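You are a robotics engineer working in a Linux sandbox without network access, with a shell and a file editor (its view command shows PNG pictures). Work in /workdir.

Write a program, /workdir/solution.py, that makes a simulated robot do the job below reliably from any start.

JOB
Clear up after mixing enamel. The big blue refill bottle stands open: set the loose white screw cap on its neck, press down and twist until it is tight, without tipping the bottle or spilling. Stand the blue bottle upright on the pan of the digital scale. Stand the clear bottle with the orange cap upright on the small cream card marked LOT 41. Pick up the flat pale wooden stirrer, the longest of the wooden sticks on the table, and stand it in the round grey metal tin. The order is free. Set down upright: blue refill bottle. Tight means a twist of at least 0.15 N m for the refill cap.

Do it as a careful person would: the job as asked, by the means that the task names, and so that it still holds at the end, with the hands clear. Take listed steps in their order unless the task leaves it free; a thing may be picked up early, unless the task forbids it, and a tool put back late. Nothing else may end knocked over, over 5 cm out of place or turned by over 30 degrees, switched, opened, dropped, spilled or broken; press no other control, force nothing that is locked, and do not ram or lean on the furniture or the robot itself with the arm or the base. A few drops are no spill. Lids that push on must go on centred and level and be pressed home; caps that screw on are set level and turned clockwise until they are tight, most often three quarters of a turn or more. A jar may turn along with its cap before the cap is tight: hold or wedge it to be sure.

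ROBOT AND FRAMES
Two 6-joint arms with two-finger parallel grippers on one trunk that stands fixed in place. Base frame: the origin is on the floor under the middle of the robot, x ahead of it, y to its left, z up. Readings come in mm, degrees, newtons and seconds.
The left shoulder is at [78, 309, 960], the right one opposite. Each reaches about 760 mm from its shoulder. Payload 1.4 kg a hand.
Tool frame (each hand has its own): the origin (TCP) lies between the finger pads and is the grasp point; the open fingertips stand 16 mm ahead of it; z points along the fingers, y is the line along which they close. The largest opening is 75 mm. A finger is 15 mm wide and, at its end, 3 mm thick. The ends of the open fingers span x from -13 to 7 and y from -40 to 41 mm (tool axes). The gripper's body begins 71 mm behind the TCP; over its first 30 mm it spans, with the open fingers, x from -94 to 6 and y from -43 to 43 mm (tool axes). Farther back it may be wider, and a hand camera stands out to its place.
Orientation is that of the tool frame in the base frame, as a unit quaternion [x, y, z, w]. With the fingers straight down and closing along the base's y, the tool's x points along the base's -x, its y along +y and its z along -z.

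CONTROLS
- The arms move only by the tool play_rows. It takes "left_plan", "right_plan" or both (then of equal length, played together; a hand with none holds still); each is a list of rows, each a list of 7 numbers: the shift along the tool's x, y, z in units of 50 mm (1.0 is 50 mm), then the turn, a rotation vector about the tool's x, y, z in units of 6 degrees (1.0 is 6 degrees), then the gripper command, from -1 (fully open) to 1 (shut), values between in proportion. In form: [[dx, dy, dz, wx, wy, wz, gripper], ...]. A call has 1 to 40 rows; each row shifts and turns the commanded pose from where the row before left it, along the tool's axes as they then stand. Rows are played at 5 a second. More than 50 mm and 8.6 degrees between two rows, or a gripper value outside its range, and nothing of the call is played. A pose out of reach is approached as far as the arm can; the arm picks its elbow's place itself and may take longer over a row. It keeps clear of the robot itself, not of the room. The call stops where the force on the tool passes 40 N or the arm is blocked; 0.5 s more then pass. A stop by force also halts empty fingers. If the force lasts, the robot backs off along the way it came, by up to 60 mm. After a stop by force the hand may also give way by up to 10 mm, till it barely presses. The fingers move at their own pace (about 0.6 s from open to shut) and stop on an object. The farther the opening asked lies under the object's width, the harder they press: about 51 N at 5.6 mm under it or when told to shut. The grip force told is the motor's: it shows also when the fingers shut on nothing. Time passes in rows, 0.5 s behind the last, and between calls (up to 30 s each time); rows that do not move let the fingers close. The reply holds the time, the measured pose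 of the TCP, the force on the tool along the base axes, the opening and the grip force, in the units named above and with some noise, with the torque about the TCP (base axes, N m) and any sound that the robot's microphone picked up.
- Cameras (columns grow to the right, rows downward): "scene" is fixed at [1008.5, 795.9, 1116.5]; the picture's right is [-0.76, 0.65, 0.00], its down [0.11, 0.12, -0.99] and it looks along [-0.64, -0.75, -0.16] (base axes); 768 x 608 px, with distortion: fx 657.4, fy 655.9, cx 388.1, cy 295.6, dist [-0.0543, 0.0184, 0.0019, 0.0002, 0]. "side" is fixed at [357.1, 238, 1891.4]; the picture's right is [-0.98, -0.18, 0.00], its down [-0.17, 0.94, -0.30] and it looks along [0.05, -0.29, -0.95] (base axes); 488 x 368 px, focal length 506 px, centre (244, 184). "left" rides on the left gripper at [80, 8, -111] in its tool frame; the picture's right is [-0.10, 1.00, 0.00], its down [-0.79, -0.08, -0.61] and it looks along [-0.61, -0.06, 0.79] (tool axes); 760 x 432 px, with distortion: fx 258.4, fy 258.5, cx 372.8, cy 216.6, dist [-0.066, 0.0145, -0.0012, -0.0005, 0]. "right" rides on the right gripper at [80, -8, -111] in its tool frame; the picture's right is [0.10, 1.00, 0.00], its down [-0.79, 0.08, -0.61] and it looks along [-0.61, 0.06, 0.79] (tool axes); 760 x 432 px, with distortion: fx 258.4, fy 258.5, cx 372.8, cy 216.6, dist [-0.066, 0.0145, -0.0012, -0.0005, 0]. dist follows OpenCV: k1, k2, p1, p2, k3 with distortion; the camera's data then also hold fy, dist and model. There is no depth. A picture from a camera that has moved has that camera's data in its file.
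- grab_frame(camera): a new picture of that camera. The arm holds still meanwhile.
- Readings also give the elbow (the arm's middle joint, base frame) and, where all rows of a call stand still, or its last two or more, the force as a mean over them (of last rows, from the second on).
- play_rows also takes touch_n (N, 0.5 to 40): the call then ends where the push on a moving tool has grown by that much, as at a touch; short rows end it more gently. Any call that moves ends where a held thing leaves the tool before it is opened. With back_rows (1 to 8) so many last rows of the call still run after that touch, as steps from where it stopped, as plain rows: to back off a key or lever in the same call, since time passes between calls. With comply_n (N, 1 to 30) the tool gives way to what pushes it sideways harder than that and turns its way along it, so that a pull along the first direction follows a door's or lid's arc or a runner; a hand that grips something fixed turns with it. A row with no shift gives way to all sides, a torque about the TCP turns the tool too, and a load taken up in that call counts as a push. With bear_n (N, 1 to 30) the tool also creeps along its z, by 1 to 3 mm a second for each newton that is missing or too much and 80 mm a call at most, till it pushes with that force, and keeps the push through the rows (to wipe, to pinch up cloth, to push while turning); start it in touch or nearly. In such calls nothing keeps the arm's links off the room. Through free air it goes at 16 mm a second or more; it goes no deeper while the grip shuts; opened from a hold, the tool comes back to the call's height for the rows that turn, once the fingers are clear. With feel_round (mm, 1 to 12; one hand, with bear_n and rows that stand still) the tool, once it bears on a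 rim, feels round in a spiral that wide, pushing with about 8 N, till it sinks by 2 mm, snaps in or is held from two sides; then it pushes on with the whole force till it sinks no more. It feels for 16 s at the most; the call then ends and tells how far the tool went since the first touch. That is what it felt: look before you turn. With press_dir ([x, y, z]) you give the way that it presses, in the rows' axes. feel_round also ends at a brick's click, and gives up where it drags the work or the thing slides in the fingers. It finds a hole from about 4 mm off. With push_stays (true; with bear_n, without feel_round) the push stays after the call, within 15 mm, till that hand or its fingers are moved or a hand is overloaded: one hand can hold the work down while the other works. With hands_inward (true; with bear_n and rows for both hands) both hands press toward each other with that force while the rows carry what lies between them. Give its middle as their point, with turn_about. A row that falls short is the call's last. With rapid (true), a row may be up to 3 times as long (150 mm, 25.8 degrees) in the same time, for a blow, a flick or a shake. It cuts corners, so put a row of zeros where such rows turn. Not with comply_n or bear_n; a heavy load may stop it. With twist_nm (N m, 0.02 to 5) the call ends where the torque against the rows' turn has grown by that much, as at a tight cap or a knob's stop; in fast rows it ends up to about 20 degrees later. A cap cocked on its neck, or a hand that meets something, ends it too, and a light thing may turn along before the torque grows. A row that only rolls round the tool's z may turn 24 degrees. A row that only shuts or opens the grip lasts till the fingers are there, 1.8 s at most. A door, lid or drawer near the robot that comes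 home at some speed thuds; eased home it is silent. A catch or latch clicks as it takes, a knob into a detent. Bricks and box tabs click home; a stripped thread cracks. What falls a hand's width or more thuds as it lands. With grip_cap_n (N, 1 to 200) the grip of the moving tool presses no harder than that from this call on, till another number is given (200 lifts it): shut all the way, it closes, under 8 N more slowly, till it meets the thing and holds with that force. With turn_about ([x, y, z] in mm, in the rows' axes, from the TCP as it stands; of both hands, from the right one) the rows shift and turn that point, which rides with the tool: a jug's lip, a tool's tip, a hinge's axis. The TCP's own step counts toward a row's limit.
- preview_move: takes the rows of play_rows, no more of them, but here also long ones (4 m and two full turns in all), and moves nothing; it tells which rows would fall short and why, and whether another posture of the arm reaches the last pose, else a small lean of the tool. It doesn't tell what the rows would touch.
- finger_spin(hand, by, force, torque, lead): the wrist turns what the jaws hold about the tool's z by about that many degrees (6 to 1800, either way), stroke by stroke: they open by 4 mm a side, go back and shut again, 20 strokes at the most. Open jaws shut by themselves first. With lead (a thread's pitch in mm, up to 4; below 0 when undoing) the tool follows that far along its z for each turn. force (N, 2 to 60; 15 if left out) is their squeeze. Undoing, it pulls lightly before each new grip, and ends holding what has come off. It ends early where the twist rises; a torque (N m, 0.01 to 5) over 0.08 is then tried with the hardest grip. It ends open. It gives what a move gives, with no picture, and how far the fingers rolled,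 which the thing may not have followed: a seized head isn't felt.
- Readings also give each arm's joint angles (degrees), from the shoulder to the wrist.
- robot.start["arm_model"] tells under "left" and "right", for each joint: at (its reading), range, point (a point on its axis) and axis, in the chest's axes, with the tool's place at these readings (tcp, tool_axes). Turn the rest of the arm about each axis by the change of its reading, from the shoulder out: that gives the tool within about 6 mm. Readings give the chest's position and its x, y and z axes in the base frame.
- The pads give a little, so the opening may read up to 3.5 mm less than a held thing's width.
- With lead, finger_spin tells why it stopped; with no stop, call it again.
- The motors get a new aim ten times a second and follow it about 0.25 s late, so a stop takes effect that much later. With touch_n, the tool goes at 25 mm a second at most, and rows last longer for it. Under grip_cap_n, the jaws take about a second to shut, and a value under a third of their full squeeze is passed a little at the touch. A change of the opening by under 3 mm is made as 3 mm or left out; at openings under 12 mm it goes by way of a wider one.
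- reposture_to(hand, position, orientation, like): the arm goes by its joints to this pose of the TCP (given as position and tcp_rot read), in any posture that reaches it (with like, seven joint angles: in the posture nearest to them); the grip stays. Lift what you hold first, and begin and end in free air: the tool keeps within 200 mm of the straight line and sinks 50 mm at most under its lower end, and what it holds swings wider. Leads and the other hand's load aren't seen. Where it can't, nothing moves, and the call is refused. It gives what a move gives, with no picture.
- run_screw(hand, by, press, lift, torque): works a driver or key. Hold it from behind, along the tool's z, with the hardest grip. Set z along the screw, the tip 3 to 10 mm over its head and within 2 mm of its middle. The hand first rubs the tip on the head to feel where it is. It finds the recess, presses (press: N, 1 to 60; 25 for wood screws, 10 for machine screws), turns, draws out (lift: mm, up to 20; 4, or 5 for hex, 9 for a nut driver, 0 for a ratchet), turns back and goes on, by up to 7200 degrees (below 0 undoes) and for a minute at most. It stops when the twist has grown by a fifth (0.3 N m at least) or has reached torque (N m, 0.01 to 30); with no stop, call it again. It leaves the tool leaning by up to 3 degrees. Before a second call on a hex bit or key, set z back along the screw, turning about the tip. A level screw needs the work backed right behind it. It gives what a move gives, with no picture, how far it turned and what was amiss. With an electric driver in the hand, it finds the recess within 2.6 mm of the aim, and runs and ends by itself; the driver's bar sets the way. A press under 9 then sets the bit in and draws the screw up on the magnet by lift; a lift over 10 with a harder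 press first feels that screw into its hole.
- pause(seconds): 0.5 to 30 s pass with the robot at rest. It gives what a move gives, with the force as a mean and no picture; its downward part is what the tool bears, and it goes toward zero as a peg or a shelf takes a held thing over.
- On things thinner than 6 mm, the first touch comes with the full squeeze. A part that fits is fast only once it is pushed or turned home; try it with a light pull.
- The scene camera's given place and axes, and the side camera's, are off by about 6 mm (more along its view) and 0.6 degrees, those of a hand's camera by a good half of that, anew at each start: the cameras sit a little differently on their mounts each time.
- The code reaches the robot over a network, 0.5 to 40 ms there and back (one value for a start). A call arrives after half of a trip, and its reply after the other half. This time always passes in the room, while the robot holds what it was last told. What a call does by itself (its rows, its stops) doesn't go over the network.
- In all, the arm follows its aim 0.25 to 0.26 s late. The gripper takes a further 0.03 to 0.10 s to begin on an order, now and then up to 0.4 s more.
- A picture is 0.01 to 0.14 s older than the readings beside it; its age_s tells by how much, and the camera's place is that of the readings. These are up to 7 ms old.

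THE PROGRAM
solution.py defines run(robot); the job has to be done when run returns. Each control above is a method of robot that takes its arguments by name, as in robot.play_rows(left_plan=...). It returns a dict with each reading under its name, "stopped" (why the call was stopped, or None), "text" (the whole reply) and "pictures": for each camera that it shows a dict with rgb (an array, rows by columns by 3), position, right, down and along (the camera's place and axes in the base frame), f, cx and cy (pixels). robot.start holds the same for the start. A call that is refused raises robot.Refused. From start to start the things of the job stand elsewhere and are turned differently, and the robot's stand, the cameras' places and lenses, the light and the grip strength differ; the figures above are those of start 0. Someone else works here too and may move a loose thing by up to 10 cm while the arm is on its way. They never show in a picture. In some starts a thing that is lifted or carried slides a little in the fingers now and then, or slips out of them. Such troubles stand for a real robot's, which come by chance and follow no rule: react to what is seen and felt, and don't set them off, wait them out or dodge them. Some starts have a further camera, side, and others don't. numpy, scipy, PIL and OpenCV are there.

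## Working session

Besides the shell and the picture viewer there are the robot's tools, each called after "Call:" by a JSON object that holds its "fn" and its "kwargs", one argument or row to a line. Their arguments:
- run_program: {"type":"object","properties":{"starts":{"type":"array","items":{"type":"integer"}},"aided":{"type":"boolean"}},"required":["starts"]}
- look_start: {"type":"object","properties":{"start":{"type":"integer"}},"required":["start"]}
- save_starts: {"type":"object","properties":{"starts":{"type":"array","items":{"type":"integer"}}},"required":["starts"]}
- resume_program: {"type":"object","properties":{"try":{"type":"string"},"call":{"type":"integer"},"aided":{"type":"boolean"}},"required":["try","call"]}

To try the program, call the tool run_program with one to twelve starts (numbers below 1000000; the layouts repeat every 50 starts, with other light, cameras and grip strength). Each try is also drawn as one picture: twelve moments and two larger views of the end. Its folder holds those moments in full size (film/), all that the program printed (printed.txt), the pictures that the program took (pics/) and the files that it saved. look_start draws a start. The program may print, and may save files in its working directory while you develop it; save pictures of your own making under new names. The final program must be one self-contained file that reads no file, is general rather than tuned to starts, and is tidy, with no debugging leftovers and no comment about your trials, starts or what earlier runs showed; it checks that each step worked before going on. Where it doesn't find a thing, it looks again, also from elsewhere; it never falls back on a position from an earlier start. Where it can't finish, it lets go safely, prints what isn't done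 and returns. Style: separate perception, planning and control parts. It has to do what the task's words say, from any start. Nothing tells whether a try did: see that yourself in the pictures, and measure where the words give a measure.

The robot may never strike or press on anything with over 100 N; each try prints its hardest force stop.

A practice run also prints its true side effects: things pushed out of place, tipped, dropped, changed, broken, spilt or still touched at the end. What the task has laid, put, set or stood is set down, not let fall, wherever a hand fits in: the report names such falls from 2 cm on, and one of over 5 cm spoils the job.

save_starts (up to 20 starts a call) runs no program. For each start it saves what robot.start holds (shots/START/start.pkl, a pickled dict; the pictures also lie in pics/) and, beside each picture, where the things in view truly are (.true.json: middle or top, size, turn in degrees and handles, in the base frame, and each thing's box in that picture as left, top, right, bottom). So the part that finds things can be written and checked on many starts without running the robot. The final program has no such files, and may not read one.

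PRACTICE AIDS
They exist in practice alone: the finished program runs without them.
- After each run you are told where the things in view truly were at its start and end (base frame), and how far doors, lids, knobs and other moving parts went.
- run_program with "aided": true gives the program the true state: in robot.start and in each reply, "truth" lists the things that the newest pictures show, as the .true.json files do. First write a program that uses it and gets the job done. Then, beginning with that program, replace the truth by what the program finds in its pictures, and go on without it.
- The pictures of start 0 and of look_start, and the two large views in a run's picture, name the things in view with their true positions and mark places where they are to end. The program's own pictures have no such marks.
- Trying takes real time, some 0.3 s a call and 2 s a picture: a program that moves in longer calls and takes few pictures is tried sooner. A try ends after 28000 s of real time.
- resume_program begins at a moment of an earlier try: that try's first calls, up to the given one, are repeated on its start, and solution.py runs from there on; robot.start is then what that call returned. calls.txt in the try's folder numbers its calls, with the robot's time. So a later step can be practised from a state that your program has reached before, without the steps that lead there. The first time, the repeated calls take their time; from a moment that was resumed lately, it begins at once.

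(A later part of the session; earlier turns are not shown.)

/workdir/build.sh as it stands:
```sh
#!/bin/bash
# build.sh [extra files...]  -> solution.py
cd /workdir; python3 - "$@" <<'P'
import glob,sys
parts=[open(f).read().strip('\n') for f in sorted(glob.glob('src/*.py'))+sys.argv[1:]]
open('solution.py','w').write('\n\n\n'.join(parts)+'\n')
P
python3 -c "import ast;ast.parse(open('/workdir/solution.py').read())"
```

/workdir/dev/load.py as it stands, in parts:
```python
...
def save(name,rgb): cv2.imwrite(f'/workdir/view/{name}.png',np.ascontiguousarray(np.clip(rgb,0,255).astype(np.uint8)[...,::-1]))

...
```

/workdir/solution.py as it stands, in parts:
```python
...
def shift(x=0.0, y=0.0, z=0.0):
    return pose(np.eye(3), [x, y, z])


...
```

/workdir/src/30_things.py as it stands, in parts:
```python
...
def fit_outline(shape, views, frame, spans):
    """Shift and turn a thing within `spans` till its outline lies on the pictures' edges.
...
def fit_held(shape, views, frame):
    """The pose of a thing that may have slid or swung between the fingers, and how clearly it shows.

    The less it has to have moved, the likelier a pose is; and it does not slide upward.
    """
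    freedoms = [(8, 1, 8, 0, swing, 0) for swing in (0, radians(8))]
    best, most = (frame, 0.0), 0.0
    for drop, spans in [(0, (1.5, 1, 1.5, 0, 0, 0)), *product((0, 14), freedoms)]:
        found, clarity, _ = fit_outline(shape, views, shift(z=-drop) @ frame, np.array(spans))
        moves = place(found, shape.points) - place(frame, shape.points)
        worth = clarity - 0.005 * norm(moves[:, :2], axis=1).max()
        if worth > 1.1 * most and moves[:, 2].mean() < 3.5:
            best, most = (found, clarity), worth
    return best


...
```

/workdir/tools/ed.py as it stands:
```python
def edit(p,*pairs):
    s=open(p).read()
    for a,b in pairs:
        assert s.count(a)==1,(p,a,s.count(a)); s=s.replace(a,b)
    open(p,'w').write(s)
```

```bash
cd /workdir && cat > /tmp/e.py <<'E'
import sys,re; sys.path.insert(0,'tools')
from ed import edit
edit('src/30_things.py',('''    The less it has to have moved, the likelier a pose is; and it does not slide upward.
''','''    The less it has to have moved and the more of it is seen, the likelier a pose is; it does not slide upward.
'''),('*product((0, 14), freedoms)]','*product((0, 14, 28), freedoms)]'),
('found, clarity, _ = fit_outline(shape, views, shift(z=-drop)','found, clarity, seen = fit_outline(shape, views, shift(z=-drop)'),
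('worth = clarity - 0.005','worth = clarity * min(seen, 1) ** 0.5 - 0.005'))
E
python3 /tmp/e.py && ./build.sh && diff -r bak/src_036 src; awk 'length>120' solution.py | wc -l; wc -l solution.py; grep -n "open(\|pickle\|truth\|print(\|import " solution.py; tail -9 solution.py
```

```text
diff -r bak/src_036/30_things.py src/30_things.py
224c224
<     The less it has to have moved, the likelier a pose is; and it does not slide upward.
---
>     The less it has to have moved and the more of it is seen, the likelier a pose is; it does not slide upward.
228,229c228,229
<     for drop, spans in [(0, (1.5, 1, 1.5, 0, 0, 0)), *product((0, 14), freedoms)]:
<         found, clarity, _ = fit_outline(shape, views, shift(z=-drop) @ frame, np.array(spans))
---
>     for drop, spans in [(0, (1.5, 1, 1.5, 0, 0, 0)), *product((0, 14, 28), freedoms)]:
>         found, clarity, seen = fit_outline(shape, views, shift(z=-drop) @ frame, np.array(spans))
231c231
<         worth = clarity - 0.005 * norm(moves[:, :2], axis=1).max()
---
>         worth = clarity * min(seen, 1) ** 0.5 - 0.005 * norm(moves[:, :2], axis=1).max()
0
2016 solution.py
9:import copy
10:import re
11:from collections import namedtuple
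12:from contextlib import contextmanager, suppress
13:from functools import cached_property
14:from itertools import chain, cycle, permutations, product
16:import cv2
17:import numpy as np
18:from numpy import degrees, radians
19:from numpy.linalg import norm
20:from scipy import ndimage
21:from scipy.optimize import least_squares
22:from scipy.spatial import cKDTree
23:from scipy.spatial.distance import cdist
24:from scipy.spatial.transform import Rotation
1990:            print(f"Setback: {setback}.")
2016:    print(f"Not done: {'; '.join(undone)}." if undone else "The job is done.")
                         for shape in things if shape not in placed]


def run(robot):
    try:
        undone = Job(Rig(robot)).run()
    except Setback as setback:
        undone = [f"the whole job, since {setback}"]
    print(f"Not done: {'; '.join(undone)}." if undone else "The job is done.")
```

```bash
cd /workdir && ./build.sh && wc -l solution.py && python3 -c "import ast;ast.parse(open('solution.py').read())" && grep -n "truth\|open(\|pickle\|imwrite" solution.py | head
```

```text
2016 solution.py
```

Call:
{"fn": "run_program", "kwargs": {
  "starts": [100029,100130,100231,100332,100433,100534,100635,100736,100837,100938,101039,101140]
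}}

```text
start 100029: the program ran to its end; ended at 529 s after 464 calls; force stops 0; side effects: none; picture: runs/037_start100029/film.png
truly, at the start (base frame, mm): blue refill bottle middle [395.0, -119.0, 826.0], turned 167.0 degrees; digital scale pan top [419.0, -376.0, 778.0], turned 45.0 degrees; hardener bottle middle [202.0, -419.0, 814.0], turned -84.0 degrees; lot card middle [229.0, -290.0, 760.0], turned 134.0 degrees; wooden stirrer middle [205.0, -601.0, 762.0], turned 45.0 degrees; stick tin middle [335.0, -594.0, 795.0], turned -88.0 degrees; bottle cap middle [202.0, -419.0, 864.0], turned -84.0 degrees; digital scale middle [431.0, -389.0, 769.0], turned 45.0 degrees; digital scale tare button middle [531.0, -411.0, 779.0], slid to -0.0 (shut 0.0, open 2.0); cigarette butt middle [236.0, -718.0, 767.0], turned -65.0 degrees; lump of char middle [252.0, -740.0, 767.0], turned 45.0 degrees; black ashtray middle [260.0, -760.0, 774.0], turned 44.0 degrees; lump of char middle [266.0, -759.0, 766.0], turned 85.0 degrees; twisted foil scrap middle [255.0, -768.0, 768.0], turned 45.0 degrees; refill cap middle [552.0, -212.0, 768.0], turned 45.0 degrees; spray button middle [687.0, -423.0, 861.0], slid to -0.0 (shut 0.0, open 5.0)
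truly, at the end (base frame, mm): blue refill bottle middle [418.0, -378.0, 844.0], turned 126.0 degrees; digital scale pan top [419.0, -376.0, 778.0], turned 45.0 degrees; hardener bottle middle [230.0, -291.0, 815.0], turned -26.0 degrees; lot card middle [229.0, -290.0, 760.0], turned 134.0 degrees; wooden stirrer middle [322.0, -603.0, 825.0], turned 123.0 degrees; stick tin middle [335.0, -594.0, 795.0], turned -88.0 degrees; bottle cap middle [230.0, -291.0, 865.0], turned -26.0 degrees; refill cap middle [418.0, -378.0, 906.0], turned 112.0 degrees; digital scale middle [431.0, -389.0, 769.0], turned 45.0 degrees; cigarette butt middle [236.0, -718.0, 767.0], turned -65.0 degrees; black ashtray middle [260.0, -760.0, 774.0], turned 44.0 degrees; twisted foil scrap middle [255.0, -768.0, 768.0], turned 45.0 degrees; digital scale tare button middle [531.0, -411.0, 779.0], slid to -0.0 (shut 0.0, open 2.0); twisted foil scrap middle [243.0, -784.0, 769.0], turned 45.0 degrees; twisted foil scrap middle [261.0, -804.0, 768.0], turned 45.0 degrees; cigarette butt middle [285.0, -801.0, 767.0], turned -9.0 degrees
truly, parts that move: digital scale tare button slides from 0 (shut) to 2 (open) mm: -0 at the start, -0 to -0 on the way, -0 at the end; spray button slides from 0 (shut) to 5 (open) mm: -0 at the start, -0 to -0 on the way, -0 at the end
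The job is done.

start 100130: the program ran to its end; ended at 606 s after 513 calls; force stops 0; side effects: none; picture: runs/037_start100130/film.png
truly, at the start (base frame, mm): blue refill bottle middle [454.0, 353.0, 826.0], turned 65.0 degrees; digital scale pan top [562.0, 80.0, 778.0], turned 90.0 degrees; hardener bottle middle [318.0, -204.0, 814.0], turned 74.0 degrees; lot card middle [378.0, 2.0, 760.0], turned 9.0 degrees; wooden stirrer middle [570.0, -230.0, 762.0], turned 90.0 degrees; stick tin middle [622.0, -97.0, 795.0], turned -107.0 degrees; bottle cap middle [318.0, -204.0, 864.0], turned 74.0 degrees; refill cap middle [540.0, 290.0, 768.0], turned 90.0 degrees; digital scale middle [580.0, 80.0, 769.0], turned 90.0 degrees; digital scale tare button middle [666.0, 135.0, 779.0], slid to -0.0 (shut 0.0, open 2.0)
truly, at the end (base frame, mm): blue refill bottle middle [564.0, 79.0, 844.0], turned 31.0 degrees; digital scale pan top [562.0, 80.0, 778.0], turned 90.0 degrees; hardener bottle middle [377.0, 2.0, 815.0], turned 98.0 degrees; lot card middle [378.0, 2.0, 760.0], turned 9.0 degrees; wooden stirrer middle [603.0, -93.0, 833.0], turned -131.0 degrees; stick tin middle [622.0, -97.0, 795.0], turned -107.0 degrees; bottle cap middle [615.0, 480.0, 852.0], turned 90.0 degrees
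truly, parts that move: digital scale tare button slides from 0 (shut) to 2 (open) mm: -0 at the start, -0 to -0 on the way, -0 at the end; spray button slides from 0 (shut) to 5 (open) mm: -0 at the start, -0 to -0 on the way, -0 at the end
The job is done.

start 100231: the program ran to its end; ended at 508 s after 401 calls; force stops 0; side effects: none; picture: runs/037_start100231/film.png
truly, at the start (base frame, mm): blue refill bottle middle [416.0, 178.0, 826.0], turned 123.0 degrees; digital scale pan top [562.0, 30.0, 778.0], turned 90.0 degrees; hardener bottle middle [336.0, -110.0, 814.0], turned -23.0 degrees; lot card middle [477.0, -148.0, 760.0], turned -54.0 degrees; wooden stirrer middle [570.0, -280.0, 762.0], turned 90.0 degrees; stick tin middle [622.0, -207.0, 795.0], turned -74.0 degrees; bottle cap middle [336.0, -110.0, 864.0], turned -23.0 degrees; bottle cap middle [615.0, 430.0, 852.0], turned 90.0 degrees; black enamel bottle middle [615.0, 430.0, 808.0], turned 90.0 degrees; refill cap middle [540.0, 240.0, 768.0], turned 90.0 degrees; digital scale middle [580.0, 30.0, 769.0], turned 90.0 degrees; bottle cap middle [675.0, 485.0, 852.0], turned 90.0 degrees; bottle cap middle [670.0, 375.0, 852.0], turned 90.0 degrees
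truly, at the end (base frame, mm): blue refill bottle middle [563.0, 26.0, 844.0], turned 113.0 degrees; digital scale pan top [562.0, 30.0, 778.0], turned 90.0 degrees; hardener bottle middle [481.0, -148.0, 815.0], turned -38.0 degrees; lot card middle [477.0, -148.0, 760.0], turned -54.0 degrees; wooden stirrer middle [621.0, -190.0, 824.0], turned 4.0 degrees; stick tin middle [622.0, -207.0, 795.0], turned -74.0 degrees; bottle cap middle [615.0, 430.0, 852.0], turned 90.0 degrees; bottle cap middle [481.0, -148.0, 865.0], turned -38.0 degrees; black enamel bottle middle [615.0, 430.0, 808.0], turned 90.0 degrees
truly, parts that move: digital scale tare button slides from 0 (shut) to 2 (open) mm: -0 at the start, -0 to -0 on the way, -0 at the end; spray button slides from 0 (shut) to 5 (open) mm: -0 at the start, -0 to -0 on the way, -0 at the end
The job is done.

start 100332: the program ran to its end; ended at 628 s after 538 calls; force stops 0; side effects: none; picture: runs/037_start100332/film.png
truly, at the start (base frame, mm): blue refill bottle middle [336.0, 196.0, 826.0], turned 132.0 degrees; digital scale pan top [562.0, -20.0, 778.0], turned 90.0 degrees; hardener bottle middle [315.0, -176.0, 814.0], turned 19.0 degrees; lot card middle [354.0, -17.0, 760.0], turned -148.0 degrees; wooden stirrer middle [570.0, -330.0, 762.0], turned 90.0 degrees; stick tin middle [698.0, -265.0, 795.0], turned 3.0 degrees; bottle cap middle [315.0, -176.0, 864.0], turned 19.0 degrees; refill cap middle [540.0, 190.0, 768.0], turned 90.0 degrees; digital scale middle [580.0, -20.0, 769.0], turned 90.0 degrees
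truly, at the end (base frame, mm): blue refill bottle middle [564.0, -24.0, 844.0], turned 130.0 degrees; digital scale pan top [562.0, -20.0, 778.0], turned 90.0 degrees; hardener bottle middle [354.0, -16.0, 815.0], turned 37.0 degrees; lot card middle [354.0, -17.0, 760.0], turned -148.0 degrees; wooden stirrer middle [712.0, -274.0, 824.0], turned -126.0 degrees; stick tin middle [698.0, -265.0, 795.0], turned 3.0 degrees; bottle cap middle [615.0, 380.0, 852.0], turned 90.0 degrees
truly, parts that move: spray button slides from 0 (shut) to 5 (open) mm: -0 at the start, -0 to -0 on the way, -0 at the end; digital scale tare button slides from 0 (shut) to 2 (open) mm: -0 at the start, -0 to -0 on the way, -0 at the end
The job is done.

start 100433: the program ran to its end; ended at 629 s after 570 calls; force stops 0; side effects: none; picture: runs/037_start100433/film.png
truly, at the start (base frame, mm): blue refill bottle middle [517.0, 300.0, 826.0], turned 110.0 degrees; digital scale pan top [612.0, 80.0, 778.0], turned 90.0 degrees; hardener bottle middle [436.0, -186.0, 814.0], turned -36.0 degrees; lot card middle [421.0, 78.0, 760.0], turned -176.0 degrees; wooden stirrer middle [620.0, -230.0, 762.0], turned 90.0 degrees; stick tin middle [674.0, -102.0, 795.0], turned 148.0 degrees; bottle cap middle [436.0, -186.0, 864.0], turned -37.0 degrees
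truly, at the end (base frame, mm): blue refill bottle middle [616.0, 79.0, 844.0], turned 88.0 degrees; digital scale pan top [612.0, 80.0, 778.0], turned 90.0 degrees; hardener bottle middle [420.0, 81.0, 815.0], turned -6.0 degrees; lot card middle [421.0, 78.0, 760.0], turned -176.0 degrees; wooden stirrer middle [662.0, -92.0, 828.0], turned -3.0 degrees; stick tin middle [674.0, -102.0, 795.0], turned 148.0 degrees; bottle cap middle [420.0, 81.0, 865.0], turned -6.0 degrees
truly, parts that move: digital scale tare button slides from 0 (shut) to 2 (open) mm: -0 at the start, -0 to -0 on the way, -0 at the end; spray button slides from 0 (shut) to 5 (open) mm: -0 at the start, -0 to -0 on the way, -0 at the end
The job is done.

start 100534: the program ran to its end; ended at 712 s after 668 calls; force stops 0; side effects: none; picture: runs/037_start100534/film.png
truly, at the start (base frame, mm): blue refill bottle middle [399.0, 261.0, 826.0], turned 43.0 degrees; digital scale pan top [612.0, 80.0, 778.0], turned 90.0 degrees; hardener bottle middle [414.0, -197.0, 814.0], turned -79.0 degrees; lot card middle [517.0, -98.0, 760.0], turned -75.0 degrees; wooden stirrer middle [620.0, -230.0, 762.0], turned 90.0 degrees; stick tin middle [729.0, -154.0, 795.0], turned -95.0 degrees; bottle cap middle [414.0, -197.0, 864.0], turned -79.0 degrees; refill cap middle [590.0, 290.0, 768.0], turned 90.0 degrees; digital scale middle [630.0, 80.0, 769.0], turned 90.0 degrees
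truly, at the end (base frame, mm): blue refill bottle middle [616.0, 81.0, 844.0], turned 29.0 degrees; digital scale pan top [612.0, 80.0, 778.0], turned 90.0 degrees; hardener bottle middle [518.0, -95.0, 815.0], turned -71.0 degrees; lot card middle [517.0, -98.0, 760.0], turned -75.0 degrees; wooden stirrer middle [745.0, -148.0, 824.0], turned -70.0 degrees; stick tin middle [729.0, -154.0, 795.0], turned -95.0 degrees
truly, parts that move: digital scale tare button slides from 0 (shut) to 2 (open) mm: -0 at the start, -0 to -0 on the way, -0 at the end; spray button slides from 0 (shut) to 5 (open) mm: -0 at the start, -0 to -0 on the way, -0 at the end
The job is done.

start 100635: the program ran to its end; ended at 650 s after 591 calls; force stops 0; side effects: none; picture: runs/037_start100635/film.png
truly, at the start (base frame, mm): blue refill bottle middle [431.0, 231.0, 826.0], turned 168.0 degrees; digital scale pan top [612.0, -20.0, 778.0], turned 90.0 degrees; hardener bottle middle [605.0, -226.0, 814.0], turned -77.0 degrees; lot card middle [421.0, -103.0, 760.0], turned -9.0 degrees; wooden stirrer middle [620.0, -330.0, 762.0], turned 90.0 degrees; stick tin middle [740.0, -257.0, 795.0], turned 78.0 degrees; bottle cap middle [605.0, -226.0, 864.0], turned -77.0 degrees; bottle cap middle [665.0, 380.0, 852.0], turned 90.0 degrees
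truly, at the end (base frame, mm): blue refill bottle middle [614.0, -19.0, 844.0], turned 126.0 degrees; digital scale pan top [612.0, -20.0, 778.0], turned 90.0 degrees; hardener bottle middle [427.0, -98.0, 815.0], turned -55.0 degrees; lot card middle [421.0, -103.0, 760.0], turned -9.0 degrees; wooden stirrer middle [753.0, -267.0, 824.0], turned -127.0 degrees; stick tin middle [740.0, -257.0, 795.0], turned 78.0 degrees; bottle cap middle [427.0, -98.0, 865.0], turned -55.0 degrees
truly, parts that move: digital scale tare button slides from 0 (shut) to 2 (open) mm: -0 at the start, -0 to -0 on the way, -0 at the end; spray button slides from 0 (shut) to 5 (open) mm: -0 at the start, -0 to -0 on the way, -0 at the end
The job is done.

start 100736: the program ran to its end; ended at 622 s after 521 calls; force stops 0; side effects: none; picture: runs/037_start100736/film.png
truly, at the start (base frame, mm): blue refill bottle middle [349.0, 203.0, 826.0], turned -109.0 degrees; digital scale pan top [562.0, -20.0, 778.0], turned 90.0 degrees; hardener bottle middle [452.0, -258.0, 814.0], turned -148.0 degrees; lot card middle [372.0, -122.0, 760.0], turned 99.0 degrees; wooden stirrer middle [570.0, -330.0, 762.0], turned 90.0 degrees; stick tin middle [717.0, -196.0, 795.0], turned -83.0 degrees; bottle cap middle [452.0, -258.0, 864.0], turned -148.0 degrees; bottle cap middle [615.0, 380.0, 852.0], turned 90.0 degrees; digital scale middle [580.0, -20.0, 769.0], turned 90.0 degrees; black enamel bottle middle [615.0, 380.0, 808.0], turned 90.0 degrees; bottle cap middle [675.0, 435.0, 852.0], turned 90.0 degrees; refill cap middle [540.0, 190.0, 768.0], turned 90.0 degrees; bottle cap middle [670.0, 325.0, 852.0], turned 90.0 degrees
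truly, at the end (base frame, mm): blue refill bottle middle [567.0, -25.0, 844.0], turned -128.0 degrees; digital scale pan top [562.0, -20.0, 778.0], turned 90.0 degrees; hardener bottle middle [373.0, -121.0, 815.0], turned -125.0 degrees; lot card middle [372.0, -122.0, 760.0], turned 99.0 degrees; wooden stirrer middle [733.0, -201.0, 824.0], turned -109.0 degrees; stick tin middle [717.0, -196.0, 795.0], turned -83.0 degrees; bottle cap middle [373.0, -121.0, 865.0], turned -125.0 degrees; bottle cap middle [615.0, 380.0, 852.0], turned 90.0 degrees
truly, parts that move: spray button slides from 0 (shut) to 5 (open) mm: -0 at the start, -0 to -0 on the way, -0 at the end; digital scale tare button slides from 0 (shut) to 2 (open) mm: -0 at the start, -0 to -0 on the way, -0 at the end
The job is done.

start 100837: the program ran to its end; ended at 573 s after 492 calls; force stops 0; side effects: none; picture: runs/037_start100837/film.png
truly, at the start (base frame, mm): blue refill bottle middle [491.0, 218.0, 826.0], turned -91.0 degrees; digital scale pan top [562.0, 80.0, 778.0], turned 90.0 degrees; hardener bottle middle [368.0, -267.0, 814.0], turned 112.0 degrees; lot card middle [352.0, -92.0, 760.0], turned 160.0 degrees; wooden stirrer middle [570.0, -230.0, 762.0], turned 90.0 degrees; stick tin middle [647.0, -112.0, 795.0], turned -10.0 degrees; bottle cap middle [368.0, -267.0, 864.0], turned 112.0 degrees; bottle cap middle [615.0, 480.0, 852.0], turned 90.0 degrees; refill cap middle [540.0, 290.0, 768.0], turned 90.0 degrees; black enamel bottle middle [615.0, 480.0, 808.0], turned 90.0 degrees; digital scale middle [580.0, 80.0, 769.0], turned 90.0 degrees; bottle cap middle [670.0, 425.0, 852.0], turned 90.0 degrees
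truly, at the end (base frame, mm): blue refill bottle middle [564.0, 82.0, 844.0], turned -103.0 degrees; digital scale pan top [562.0, 80.0, 778.0], turned 90.0 degrees; hardener bottle middle [352.0, -90.0, 815.0], turned 140.0 degrees; lot card middle [352.0, -92.0, 760.0], turned 160.0 degrees; wooden stirrer middle [640.0, -126.0, 827.0], turned -136.0 degrees; stick tin middle [647.0, -112.0, 795.0], turned -10.0 degrees; bottle cap middle [352.0, -90.0, 865.0], turned 140.0 degrees; bottle cap middle [615.0, 480.0, 852.0], turned 90.0 degrees
truly, parts that move: digital scale tare button slides from 0 (shut) to 2 (open) mm: -0 at the start, -0 to -0 on the way, -0 at the end; spray button slides from 0 (shut) to 5 (open) mm: -0 at the start, -0 to -0 on the way, -0 at the end
The job is done.

start 100938: the program ran to its end; ended at 612 s after 508 calls; force stops 0; side effects: none; picture: runs/037_start100938/film.png
truly, at the start (base frame, mm): blue refill bottle middle [365.0, 242.0, 826.0], turned 93.0 degrees; digital scale pan top [562.0, 30.0, 778.0], turned 90.0 degrees; hardener bottle middle [482.0, -95.0, 814.0], turned -51.0 degrees; lot card middle [368.0, -63.0, 760.0], turned -22.0 degrees; wooden stirrer middle [570.0, -280.0, 762.0], turned 90.0 degrees; stick tin middle [637.0, -108.0, 795.0], turned -4.0 degrees; bottle cap middle [482.0, -95.0, 864.0], turned -51.0 degrees; refill cap middle [540.0, 240.0, 768.0], turned 90.0 degrees; digital scale middle [580.0, 30.0, 769.0], turned 90.0 degrees; bottle cap middle [615.0, 430.0, 852.0], turned 90.0 degrees
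truly, at the end (base frame, mm): blue refill bottle middle [565.0, 30.0, 844.0], turned 77.0 degrees; digital scale pan top [562.0, 30.0, 778.0], turned 90.0 degrees; hardener bottle middle [368.0, -61.0, 815.0], turned -38.0 degrees; lot card middle [368.0, -63.0, 760.0], turned -22.0 degrees; wooden stirrer middle [624.0, -116.0, 827.0], turned -145.0 degrees; stick tin middle [637.0, -108.0, 795.0], turned -4.0 degrees; bottle cap middle [615.0, 430.0, 852.0], turned 90.0 degrees; bottle cap middle [368.0, -61.0, 865.0], turned -38.0 degrees
truly, parts that move: digital scale tare button slides from 0 (shut) to 2 (open) mm: -0 at the start, -0 to -0 on the way, -0 at the end; spray button slides from 0 (shut) to 5 (open) mm: -0 at the start, -0 to -0 on the way, -0 at the end
Setback: the blue bottle has slipped out of the fingers.
Setback: the blue bottle is not in its place.
The job is done.

start 101039: the program ran to its end; ended at 659 s after 572 calls; force stops 0; side effects: none; picture: runs/037_start101039/film.png
truly, at the start (base frame, mm): blue refill bottle middle [475.0, 208.0, 826.0], turned -68.0 degrees; digital scale pan top [612.0, 30.0, 778.0], turned 90.0 degrees; hardener bottle middle [559.0, -222.0, 814.0], turned 175.0 degrees; lot card middle [413.0, -21.0, 760.0], turned -123.0 degrees; wooden stirrer middle [620.0, -280.0, 762.0], turned 90.0 degrees; stick tin middle [665.0, -137.0, 795.0], turned -27.0 degrees; bottle cap middle [559.0, -222.0, 864.0], turned 175.0 degrees; bottle cap middle [665.0, 430.0, 852.0], turned 90.0 degrees; digital scale middle [630.0, 30.0, 769.0], turned 90.0 degrees
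truly, at the end (base frame, mm): blue refill bottle middle [615.0, 30.0, 844.0], turned -78.0 degrees; digital scale pan top [612.0, 30.0, 778.0], turned 90.0 degrees; hardener bottle middle [418.0, -18.0, 815.0], turned -172.0 degrees; lot card middle [413.0, -21.0, 760.0], turned -123.0 degrees; wooden stirrer middle [648.0, -143.0, 832.0], turned -10.0 degrees; stick tin middle [665.0, -137.0, 795.0], turned -27.0 degrees
truly, parts that move: digital scale tare button slides from 0 (shut) to 2 (open) mm: -0 at the start, -0 to -0 on the way, -0 at the end; spray button slides from 0 (shut) to 5 (open) mm: -0 at the start, -0 to -0 on the way, -0 at the end
Setback: the blue bottle has slipped out of the fingers.
Setback: the blue bottle is not in its place.
The job is done.

start 101140: the program ran to its end; ended at 652 s after 544 calls; force stops 0; side effects: none; picture: runs/037_start101140/film.png
truly, at the start (base frame, mm): blue refill bottle middle [426.0, 259.0, 826.0], turned -64.0 degrees; digital scale pan top [562.0, 30.0, 778.0], turned 90.0 degrees; hardener bottle middle [450.0, -200.0, 814.0], turned 62.0 degrees; lot card middle [384.0, 30.0, 760.0], turned 97.0 degrees; wooden stirrer middle [570.0, -280.0, 762.0], turned 90.0 degrees; stick tin middle [682.0, -109.0, 795.0], turned -46.0 degrees; bottle cap middle [450.0, -200.0, 864.0], turned 62.0 degrees; bottle cap middle [615.0, 430.0, 852.0], turned 90.0 degrees; black enamel bottle middle [615.0, 430.0, 808.0], turned 90.0 degrees; digital scale middle [580.0, 30.0, 769.0], turned 90.0 degrees; refill cap middle [540.0, 240.0, 768.0], turned 90.0 degrees
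truly, at the end (base frame, mm): blue refill bottle middle [563.0, 27.0, 844.0], turned -97.0 degrees; digital scale pan top [562.0, 30.0, 778.0], turned 90.0 degrees; hardener bottle middle [383.0, 29.0, 815.0], turned 61.0 degrees; lot card middle [384.0, 30.0, 760.0], turned 97.0 degrees; wooden stirrer middle [665.0, -114.0, 832.0], turned -141.0 degrees; stick tin middle [682.0, -109.0, 795.0], turned -46.0 degrees; bottle cap middle [615.0, 430.0, 852.0], turned 90.0 degrees
truly, parts that move: digital scale tare button slides from 0 (shut) to 2 (open) mm: -0 at the start, -0 to -0 on the way, -0 at the end; spray button slides from 0 (shut) to 5 (open) mm: -0 at the start, -0 to -0 on the way, -0 at the end
Setback: the blue bottle has slipped out of the fingers.
Setback: the blue bottle is not in its place.
The job is done.
```

```bash
cd /workdir && ls runs/037_start100938 runs/037_start100938/film && cat runs/037_start100938/printed.txt && head -30 runs/037_start100938/calls.txt && grep -n "slipped" solution.py
```

```text
runs/037_start100938:
calls.txt
film
film.png
pics
printed.txt
solution.py

runs/037_start100938/film:
00_0s.png
01_27s.png
02_55s.png
03_100s.png
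04_126s.png
05_160s.png
06_197s.png
07_252s.png
08_319s.png
09_420s.png
10_497s.png
11_612s.png
Setback: the blue bottle has slipped out of the fingers.
Setback: the blue bottle is not in its place.
The job is done.
1 3.4 s play_rows
2 6.9 s play_rows
3 8.2 s play_rows
4 9.1 s play_rows
5 9.1 s grab_frame
6 10.9 s play_rows
7 11.8 s play_rows
8 11.8 s grab_frame
9 14.1 s play_rows
10 15.0 s play_rows
11 15.1 s grab_frame
12 18.2 s play_rows
13 19.1 s play_rows
14 19.1 s grab_frame
15 21.6 s play_rows
16 22.5 s play_rows
17 22.6 s grab_frame
18 25.9 s play_rows
19 26.8 s play_rows
20 26.8 s grab_frame
21 29.6 s play_rows
22 30.5 s play_rows
23 30.5 s grab_frame
24 34.2 s play_rows
25 35.1 s play_rows
26 35.1 s grab_frame
27 40.7 s play_rows
28 42.0 s play_rows
29 42.9 s play_rows
30 42.9 s grab_frame
1439:                raise Setback(f"the {self.shape.name} has slipped out of the fingers")
```

View /workdir/runs/037_start100938/film.png

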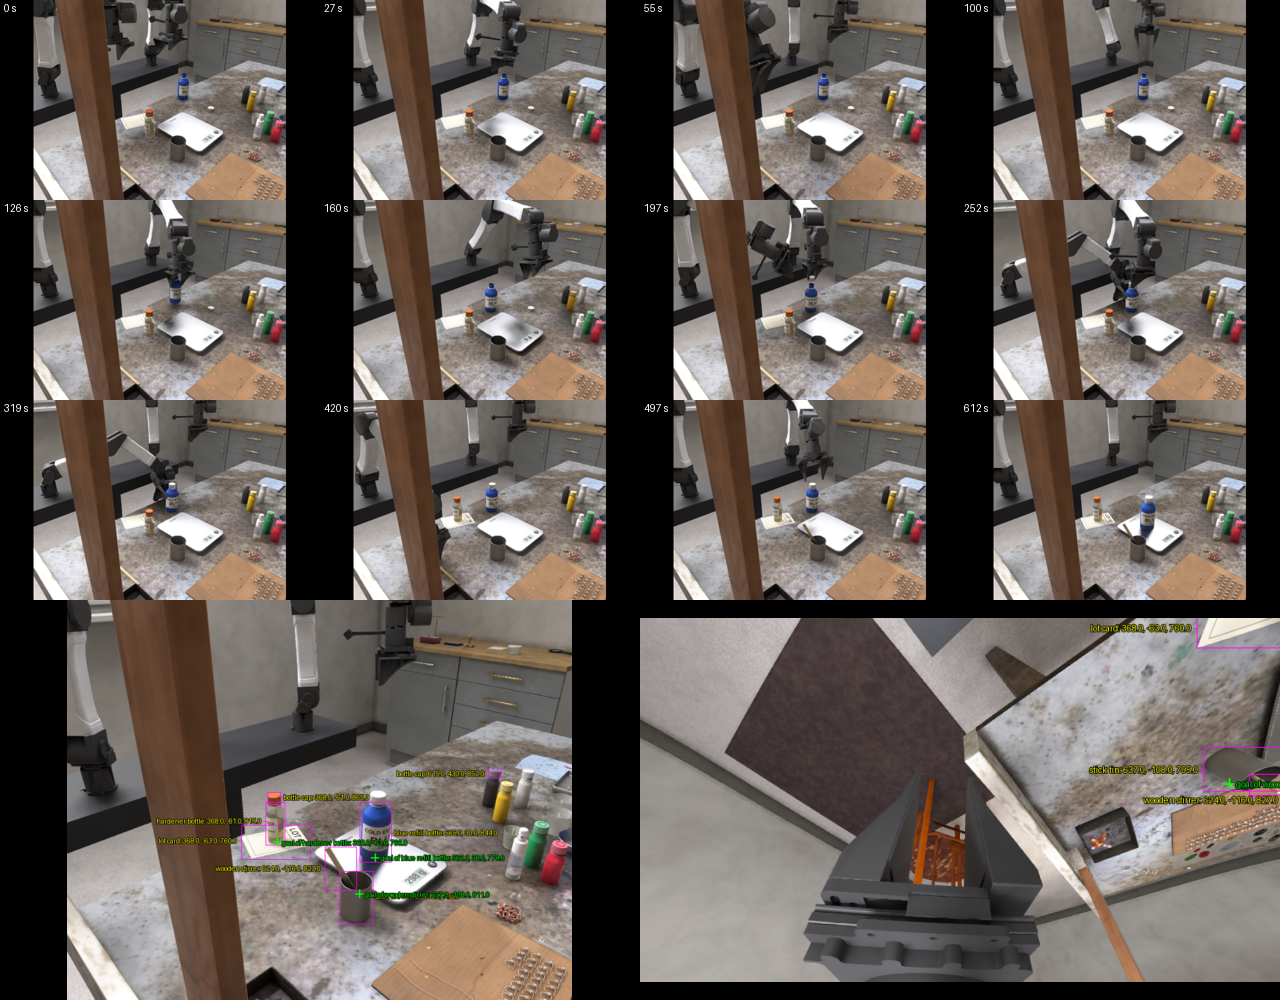

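```bash
cd /workdir && ls runs/037_start100938/pics | tail -30; grep -v "play_rows\|grab_frame" runs/037_start100938/calls.txt; sed -n 1395,1520p solution.py
```

```text
469_left.json
469_left.png
474_left.json
474_left.png
477_left.json
477_left.png
485_left.json
485_left.png
492_left.json
492_left.png
498_left.json
498_left.png
503_left.json
503_left.png
508_left.json
508_left.png
514_left.json
514_left.png
520_right.json
520_right.png
521_left.json
521_left.png
538_left.json
538_left.png
541_left.json
541_left.png
544_right.json
544_right.png
547_right.json
547_right.png
    @property
    def opening(self):
        return self.reading("gripper_width")

    @property
    def holding(self):
        return [self.shape.name] if self.shape else []

    def grips(self, shape):
        """Whether the fingers stand as far apart as they do on this thing."""
        least, most = GRIPS[shape.name].widths
        return least < self.opening < most

    @property
    def load(self):
        return self.shape.balls(self.held) if self.shape else NO_LOAD

    def error(self, angles):
        return self.rig.calibration.error(self.side, angles)

    @property
    def pose(self):
        angles = self.angles
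        rounding = place(self.arm.stand, self.reading("position") - self.arm.base) - self.arm.forward(angles)[:3, 3]
        return shift(*rounding) @ self.pose_at(angles)

    def pose_at(self, angles):
        return self.arm.forward(angles + self.error(angles))

    def angles_for(self, poses):
        true = self.arm.backward(poses)
        return true - self.error(true - self.error(true))

    def balls(self, angles, opening=None, load=None):
        fingers = gripper_balls(self.opening if opening is None else opening)
        tool_balls = np.vstack([fingers, self.load if load is None else load])
        return arm_balls(self.arm, angles + self.error(angles), tool_balls)

    def play(self, steps, **options):
        """Play steps (shift and rotation vector each) from the commanded pose on."""
        rows = [[*map(float, step / spread(50, 6)), self.command] for step in steps]
        for k in range(0, len(rows), 40):
            reply = self.rig.call("play_rows", **{f"{self.side}_plan": rows[k:k + 40]}, **options)
            if self.shape and not self.grips(self.shape):
                raise Setback(f"the {self.shape.name} has slipped out of the fingers")
            if reply["stopped"]:
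                raise Setback(f"the {self.side} arm was stopped: {reply['stopped']}")
            short = re.search(r"short by ([\d.]+) mm and ([\d.]+) degrees", reply["text"])
            if short and (float(short[1]) > 3 or float(short[2]) > 7):
                raise Shortfall(f"the {self.side} arm fell {short.group()}")

    def spaced(self, path, pace):
        """Angles along a fine path, up to `pace` mm apart and closer at its ends."""
        poses = self.arm.forward(path)
        steps = gap(poses[:-1], poses[1:])
        effort = np.max([norm(steps[:, :3], axis=1), degrees(norm(steps[:, 3:], axis=1)) * 5,
                         degrees(np.abs(np.diff(path, axis=0)).max(1)) * 3], axis=0)
        done = np.concatenate([[0], np.cumsum(effort + 1e-6)])
        count = int(np.ceil(done[-1] / pace))
        sizes = np.minimum(1, np.minimum(np.arange(count + 2) + 1, count + 2 - np.arange(count + 2)) / 3)
        marks = np.concatenate([[0], np.cumsum(sizes) / sizes.sum()]) if count > 1 else np.array([0.0, 1.0])
        return np.array([np.interp(marks * done[-1], done, joint) for joint in path.T]).T

    def follow(self, path, pace=30.0):
        """Go along a fine path of angles, easing in and out, at up to `pace` mm a row."""
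        poses = self.arm.forward(self.spaced(path, pace))
        self.play(gap(poses[:-1], poses[1:]))

    def convey(self, poses):
        """Carry a thing through true poses step by step, so that a slip is felt before it is dragged over."""
        for here, ahead in zip(poses, poses[1:]):
            self.slide(here, raised(ahead, 0.4 * (here[2, 3] - self.pose[2, 3])), 30.0)

    def swing_to(self, target):
        self.follow(np.linspace(self.angles, self.angles_for(target), 40))

    def slide(self, start, end, pace=15.0):
        """Command the straight way between two true poses, wherever the tool has got to."""
        self.follow(self.angles_for(straight(start, end, 24)), pace)

    def rise(self, height):
        self.slide(self.pose, raised(self.pose, height))

    def move_to(self, target, within=2.5):
        """Go straight to a true pose and work off what friction leaves, down to `within` mm."""
        self.slide(self.pose, target)
        added = np.zeros(6)
        for _ in range(6):
            miss = gap(self.pose, target)
            if norm(miss[:3]) < within and degrees(norm(miss[3:])) < 0.7 * within:
                break
            self.slide(self.pose, self.pose @ nudge(0.8 * miss))
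            added += 0.8 * miss
        if norm(gap(self.pose, target)[:3]) > within + 6:
            self.slide(self.pose, self.pose @ nudge(-added))
            raise Setback(f"the {self.side} hand does not get where it should")

    def lower(self, target, expected=2.0):
        """Sink through a true pose in small steps till the hand is borne; returns how far above it that is.

        Friction also holds the arm up for some steps, so a halt above the `expected` height has to last longer.
        """
        lowest, stalled = np.inf, []
        while (height := self.pose[2, 3] - target[2, 3]) > -25:
            push = self.reading("wrist_force")[2]
            if height < lowest - 1.8 and push < 10:
                lowest, stalled = height, []
            elif len(stalled) >= (2 if push > 12 else 4 if push > 7 or height < expected else 12):
                self.slide(self.pose, self.pose @ nudge(-np.sum(stalled[1:], 0)))
                return min(height, self.pose[2, 3] - target[2, 3])
            miss = gap(self.pose, raised(target, height))
            ahead = raised(self.pose @ nudge(0.6 * miss * (norm(miss[:3]) > 0.4)), -3.0)
            stalled.append(gap(self.pose, ahead))
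            self.slide(self.pose, ahead)
        raise Setback("nothing bears the hand where it should")

    def rest(self, rows=2):
        self.play(np.zeros((rows, 6)))

    def open_to(self, width):
        self.command = 1 - 2 * width / FULL_OPENING
        self.shape = self.held = None
        self.play(np.zeros((1, 6)))

    def shut(self, shape, force):
        """Close the fingers on a thing."""
```

```bash
cd /workdir && python3 - <<'E'
import glob
from PIL import Image, ImageDraw
import numpy as np
ds=sorted(glob.glob('runs/037_start*'))
W,H=640,500
for part in range(2):
    M=Image.new('RGB',(W*3,H*2))
    for i,d in enumerate(ds[part*6:part*6+6]):
        f=sorted(glob.glob(d+'/film/*.png'))[-1]
        im=Image.open(f).convert('RGB'); print(f,im.size)
        im.thumbnail((W,H))
        ImageDraw.Draw(im).text((4,4),d[-6:],fill=(255,255,0))
        M.paste(im,(W*(i%3),H*(i//3)))
    M.save(f'/tmp/end037_{part}.png')
E
```

```text
runs/037_start100029/film/11_529s.png (640, 400)
runs/037_start100130/film/11_606s.png (640, 400)
runs/037_start100231/film/11_508s.png (640, 400)
runs/037_start100332/film/11_628s.png (640, 400)
runs/037_start100433/film/11_629s.png (640, 400)
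runs/037_start100534/film/11_712s.png (640, 400)
runs/037_start100635/film/11_650s.png (640, 400)
runs/037_start100736/film/11_622s.png (640, 400)
runs/037_start100837/film/11_573s.png (640, 400)
runs/037_start100938/film/11_612s.png (640, 400)
runs/037_start101039/film/11_659s.png (640, 400)
runs/037_start101140/film/11_652s.png (640, 400)
```

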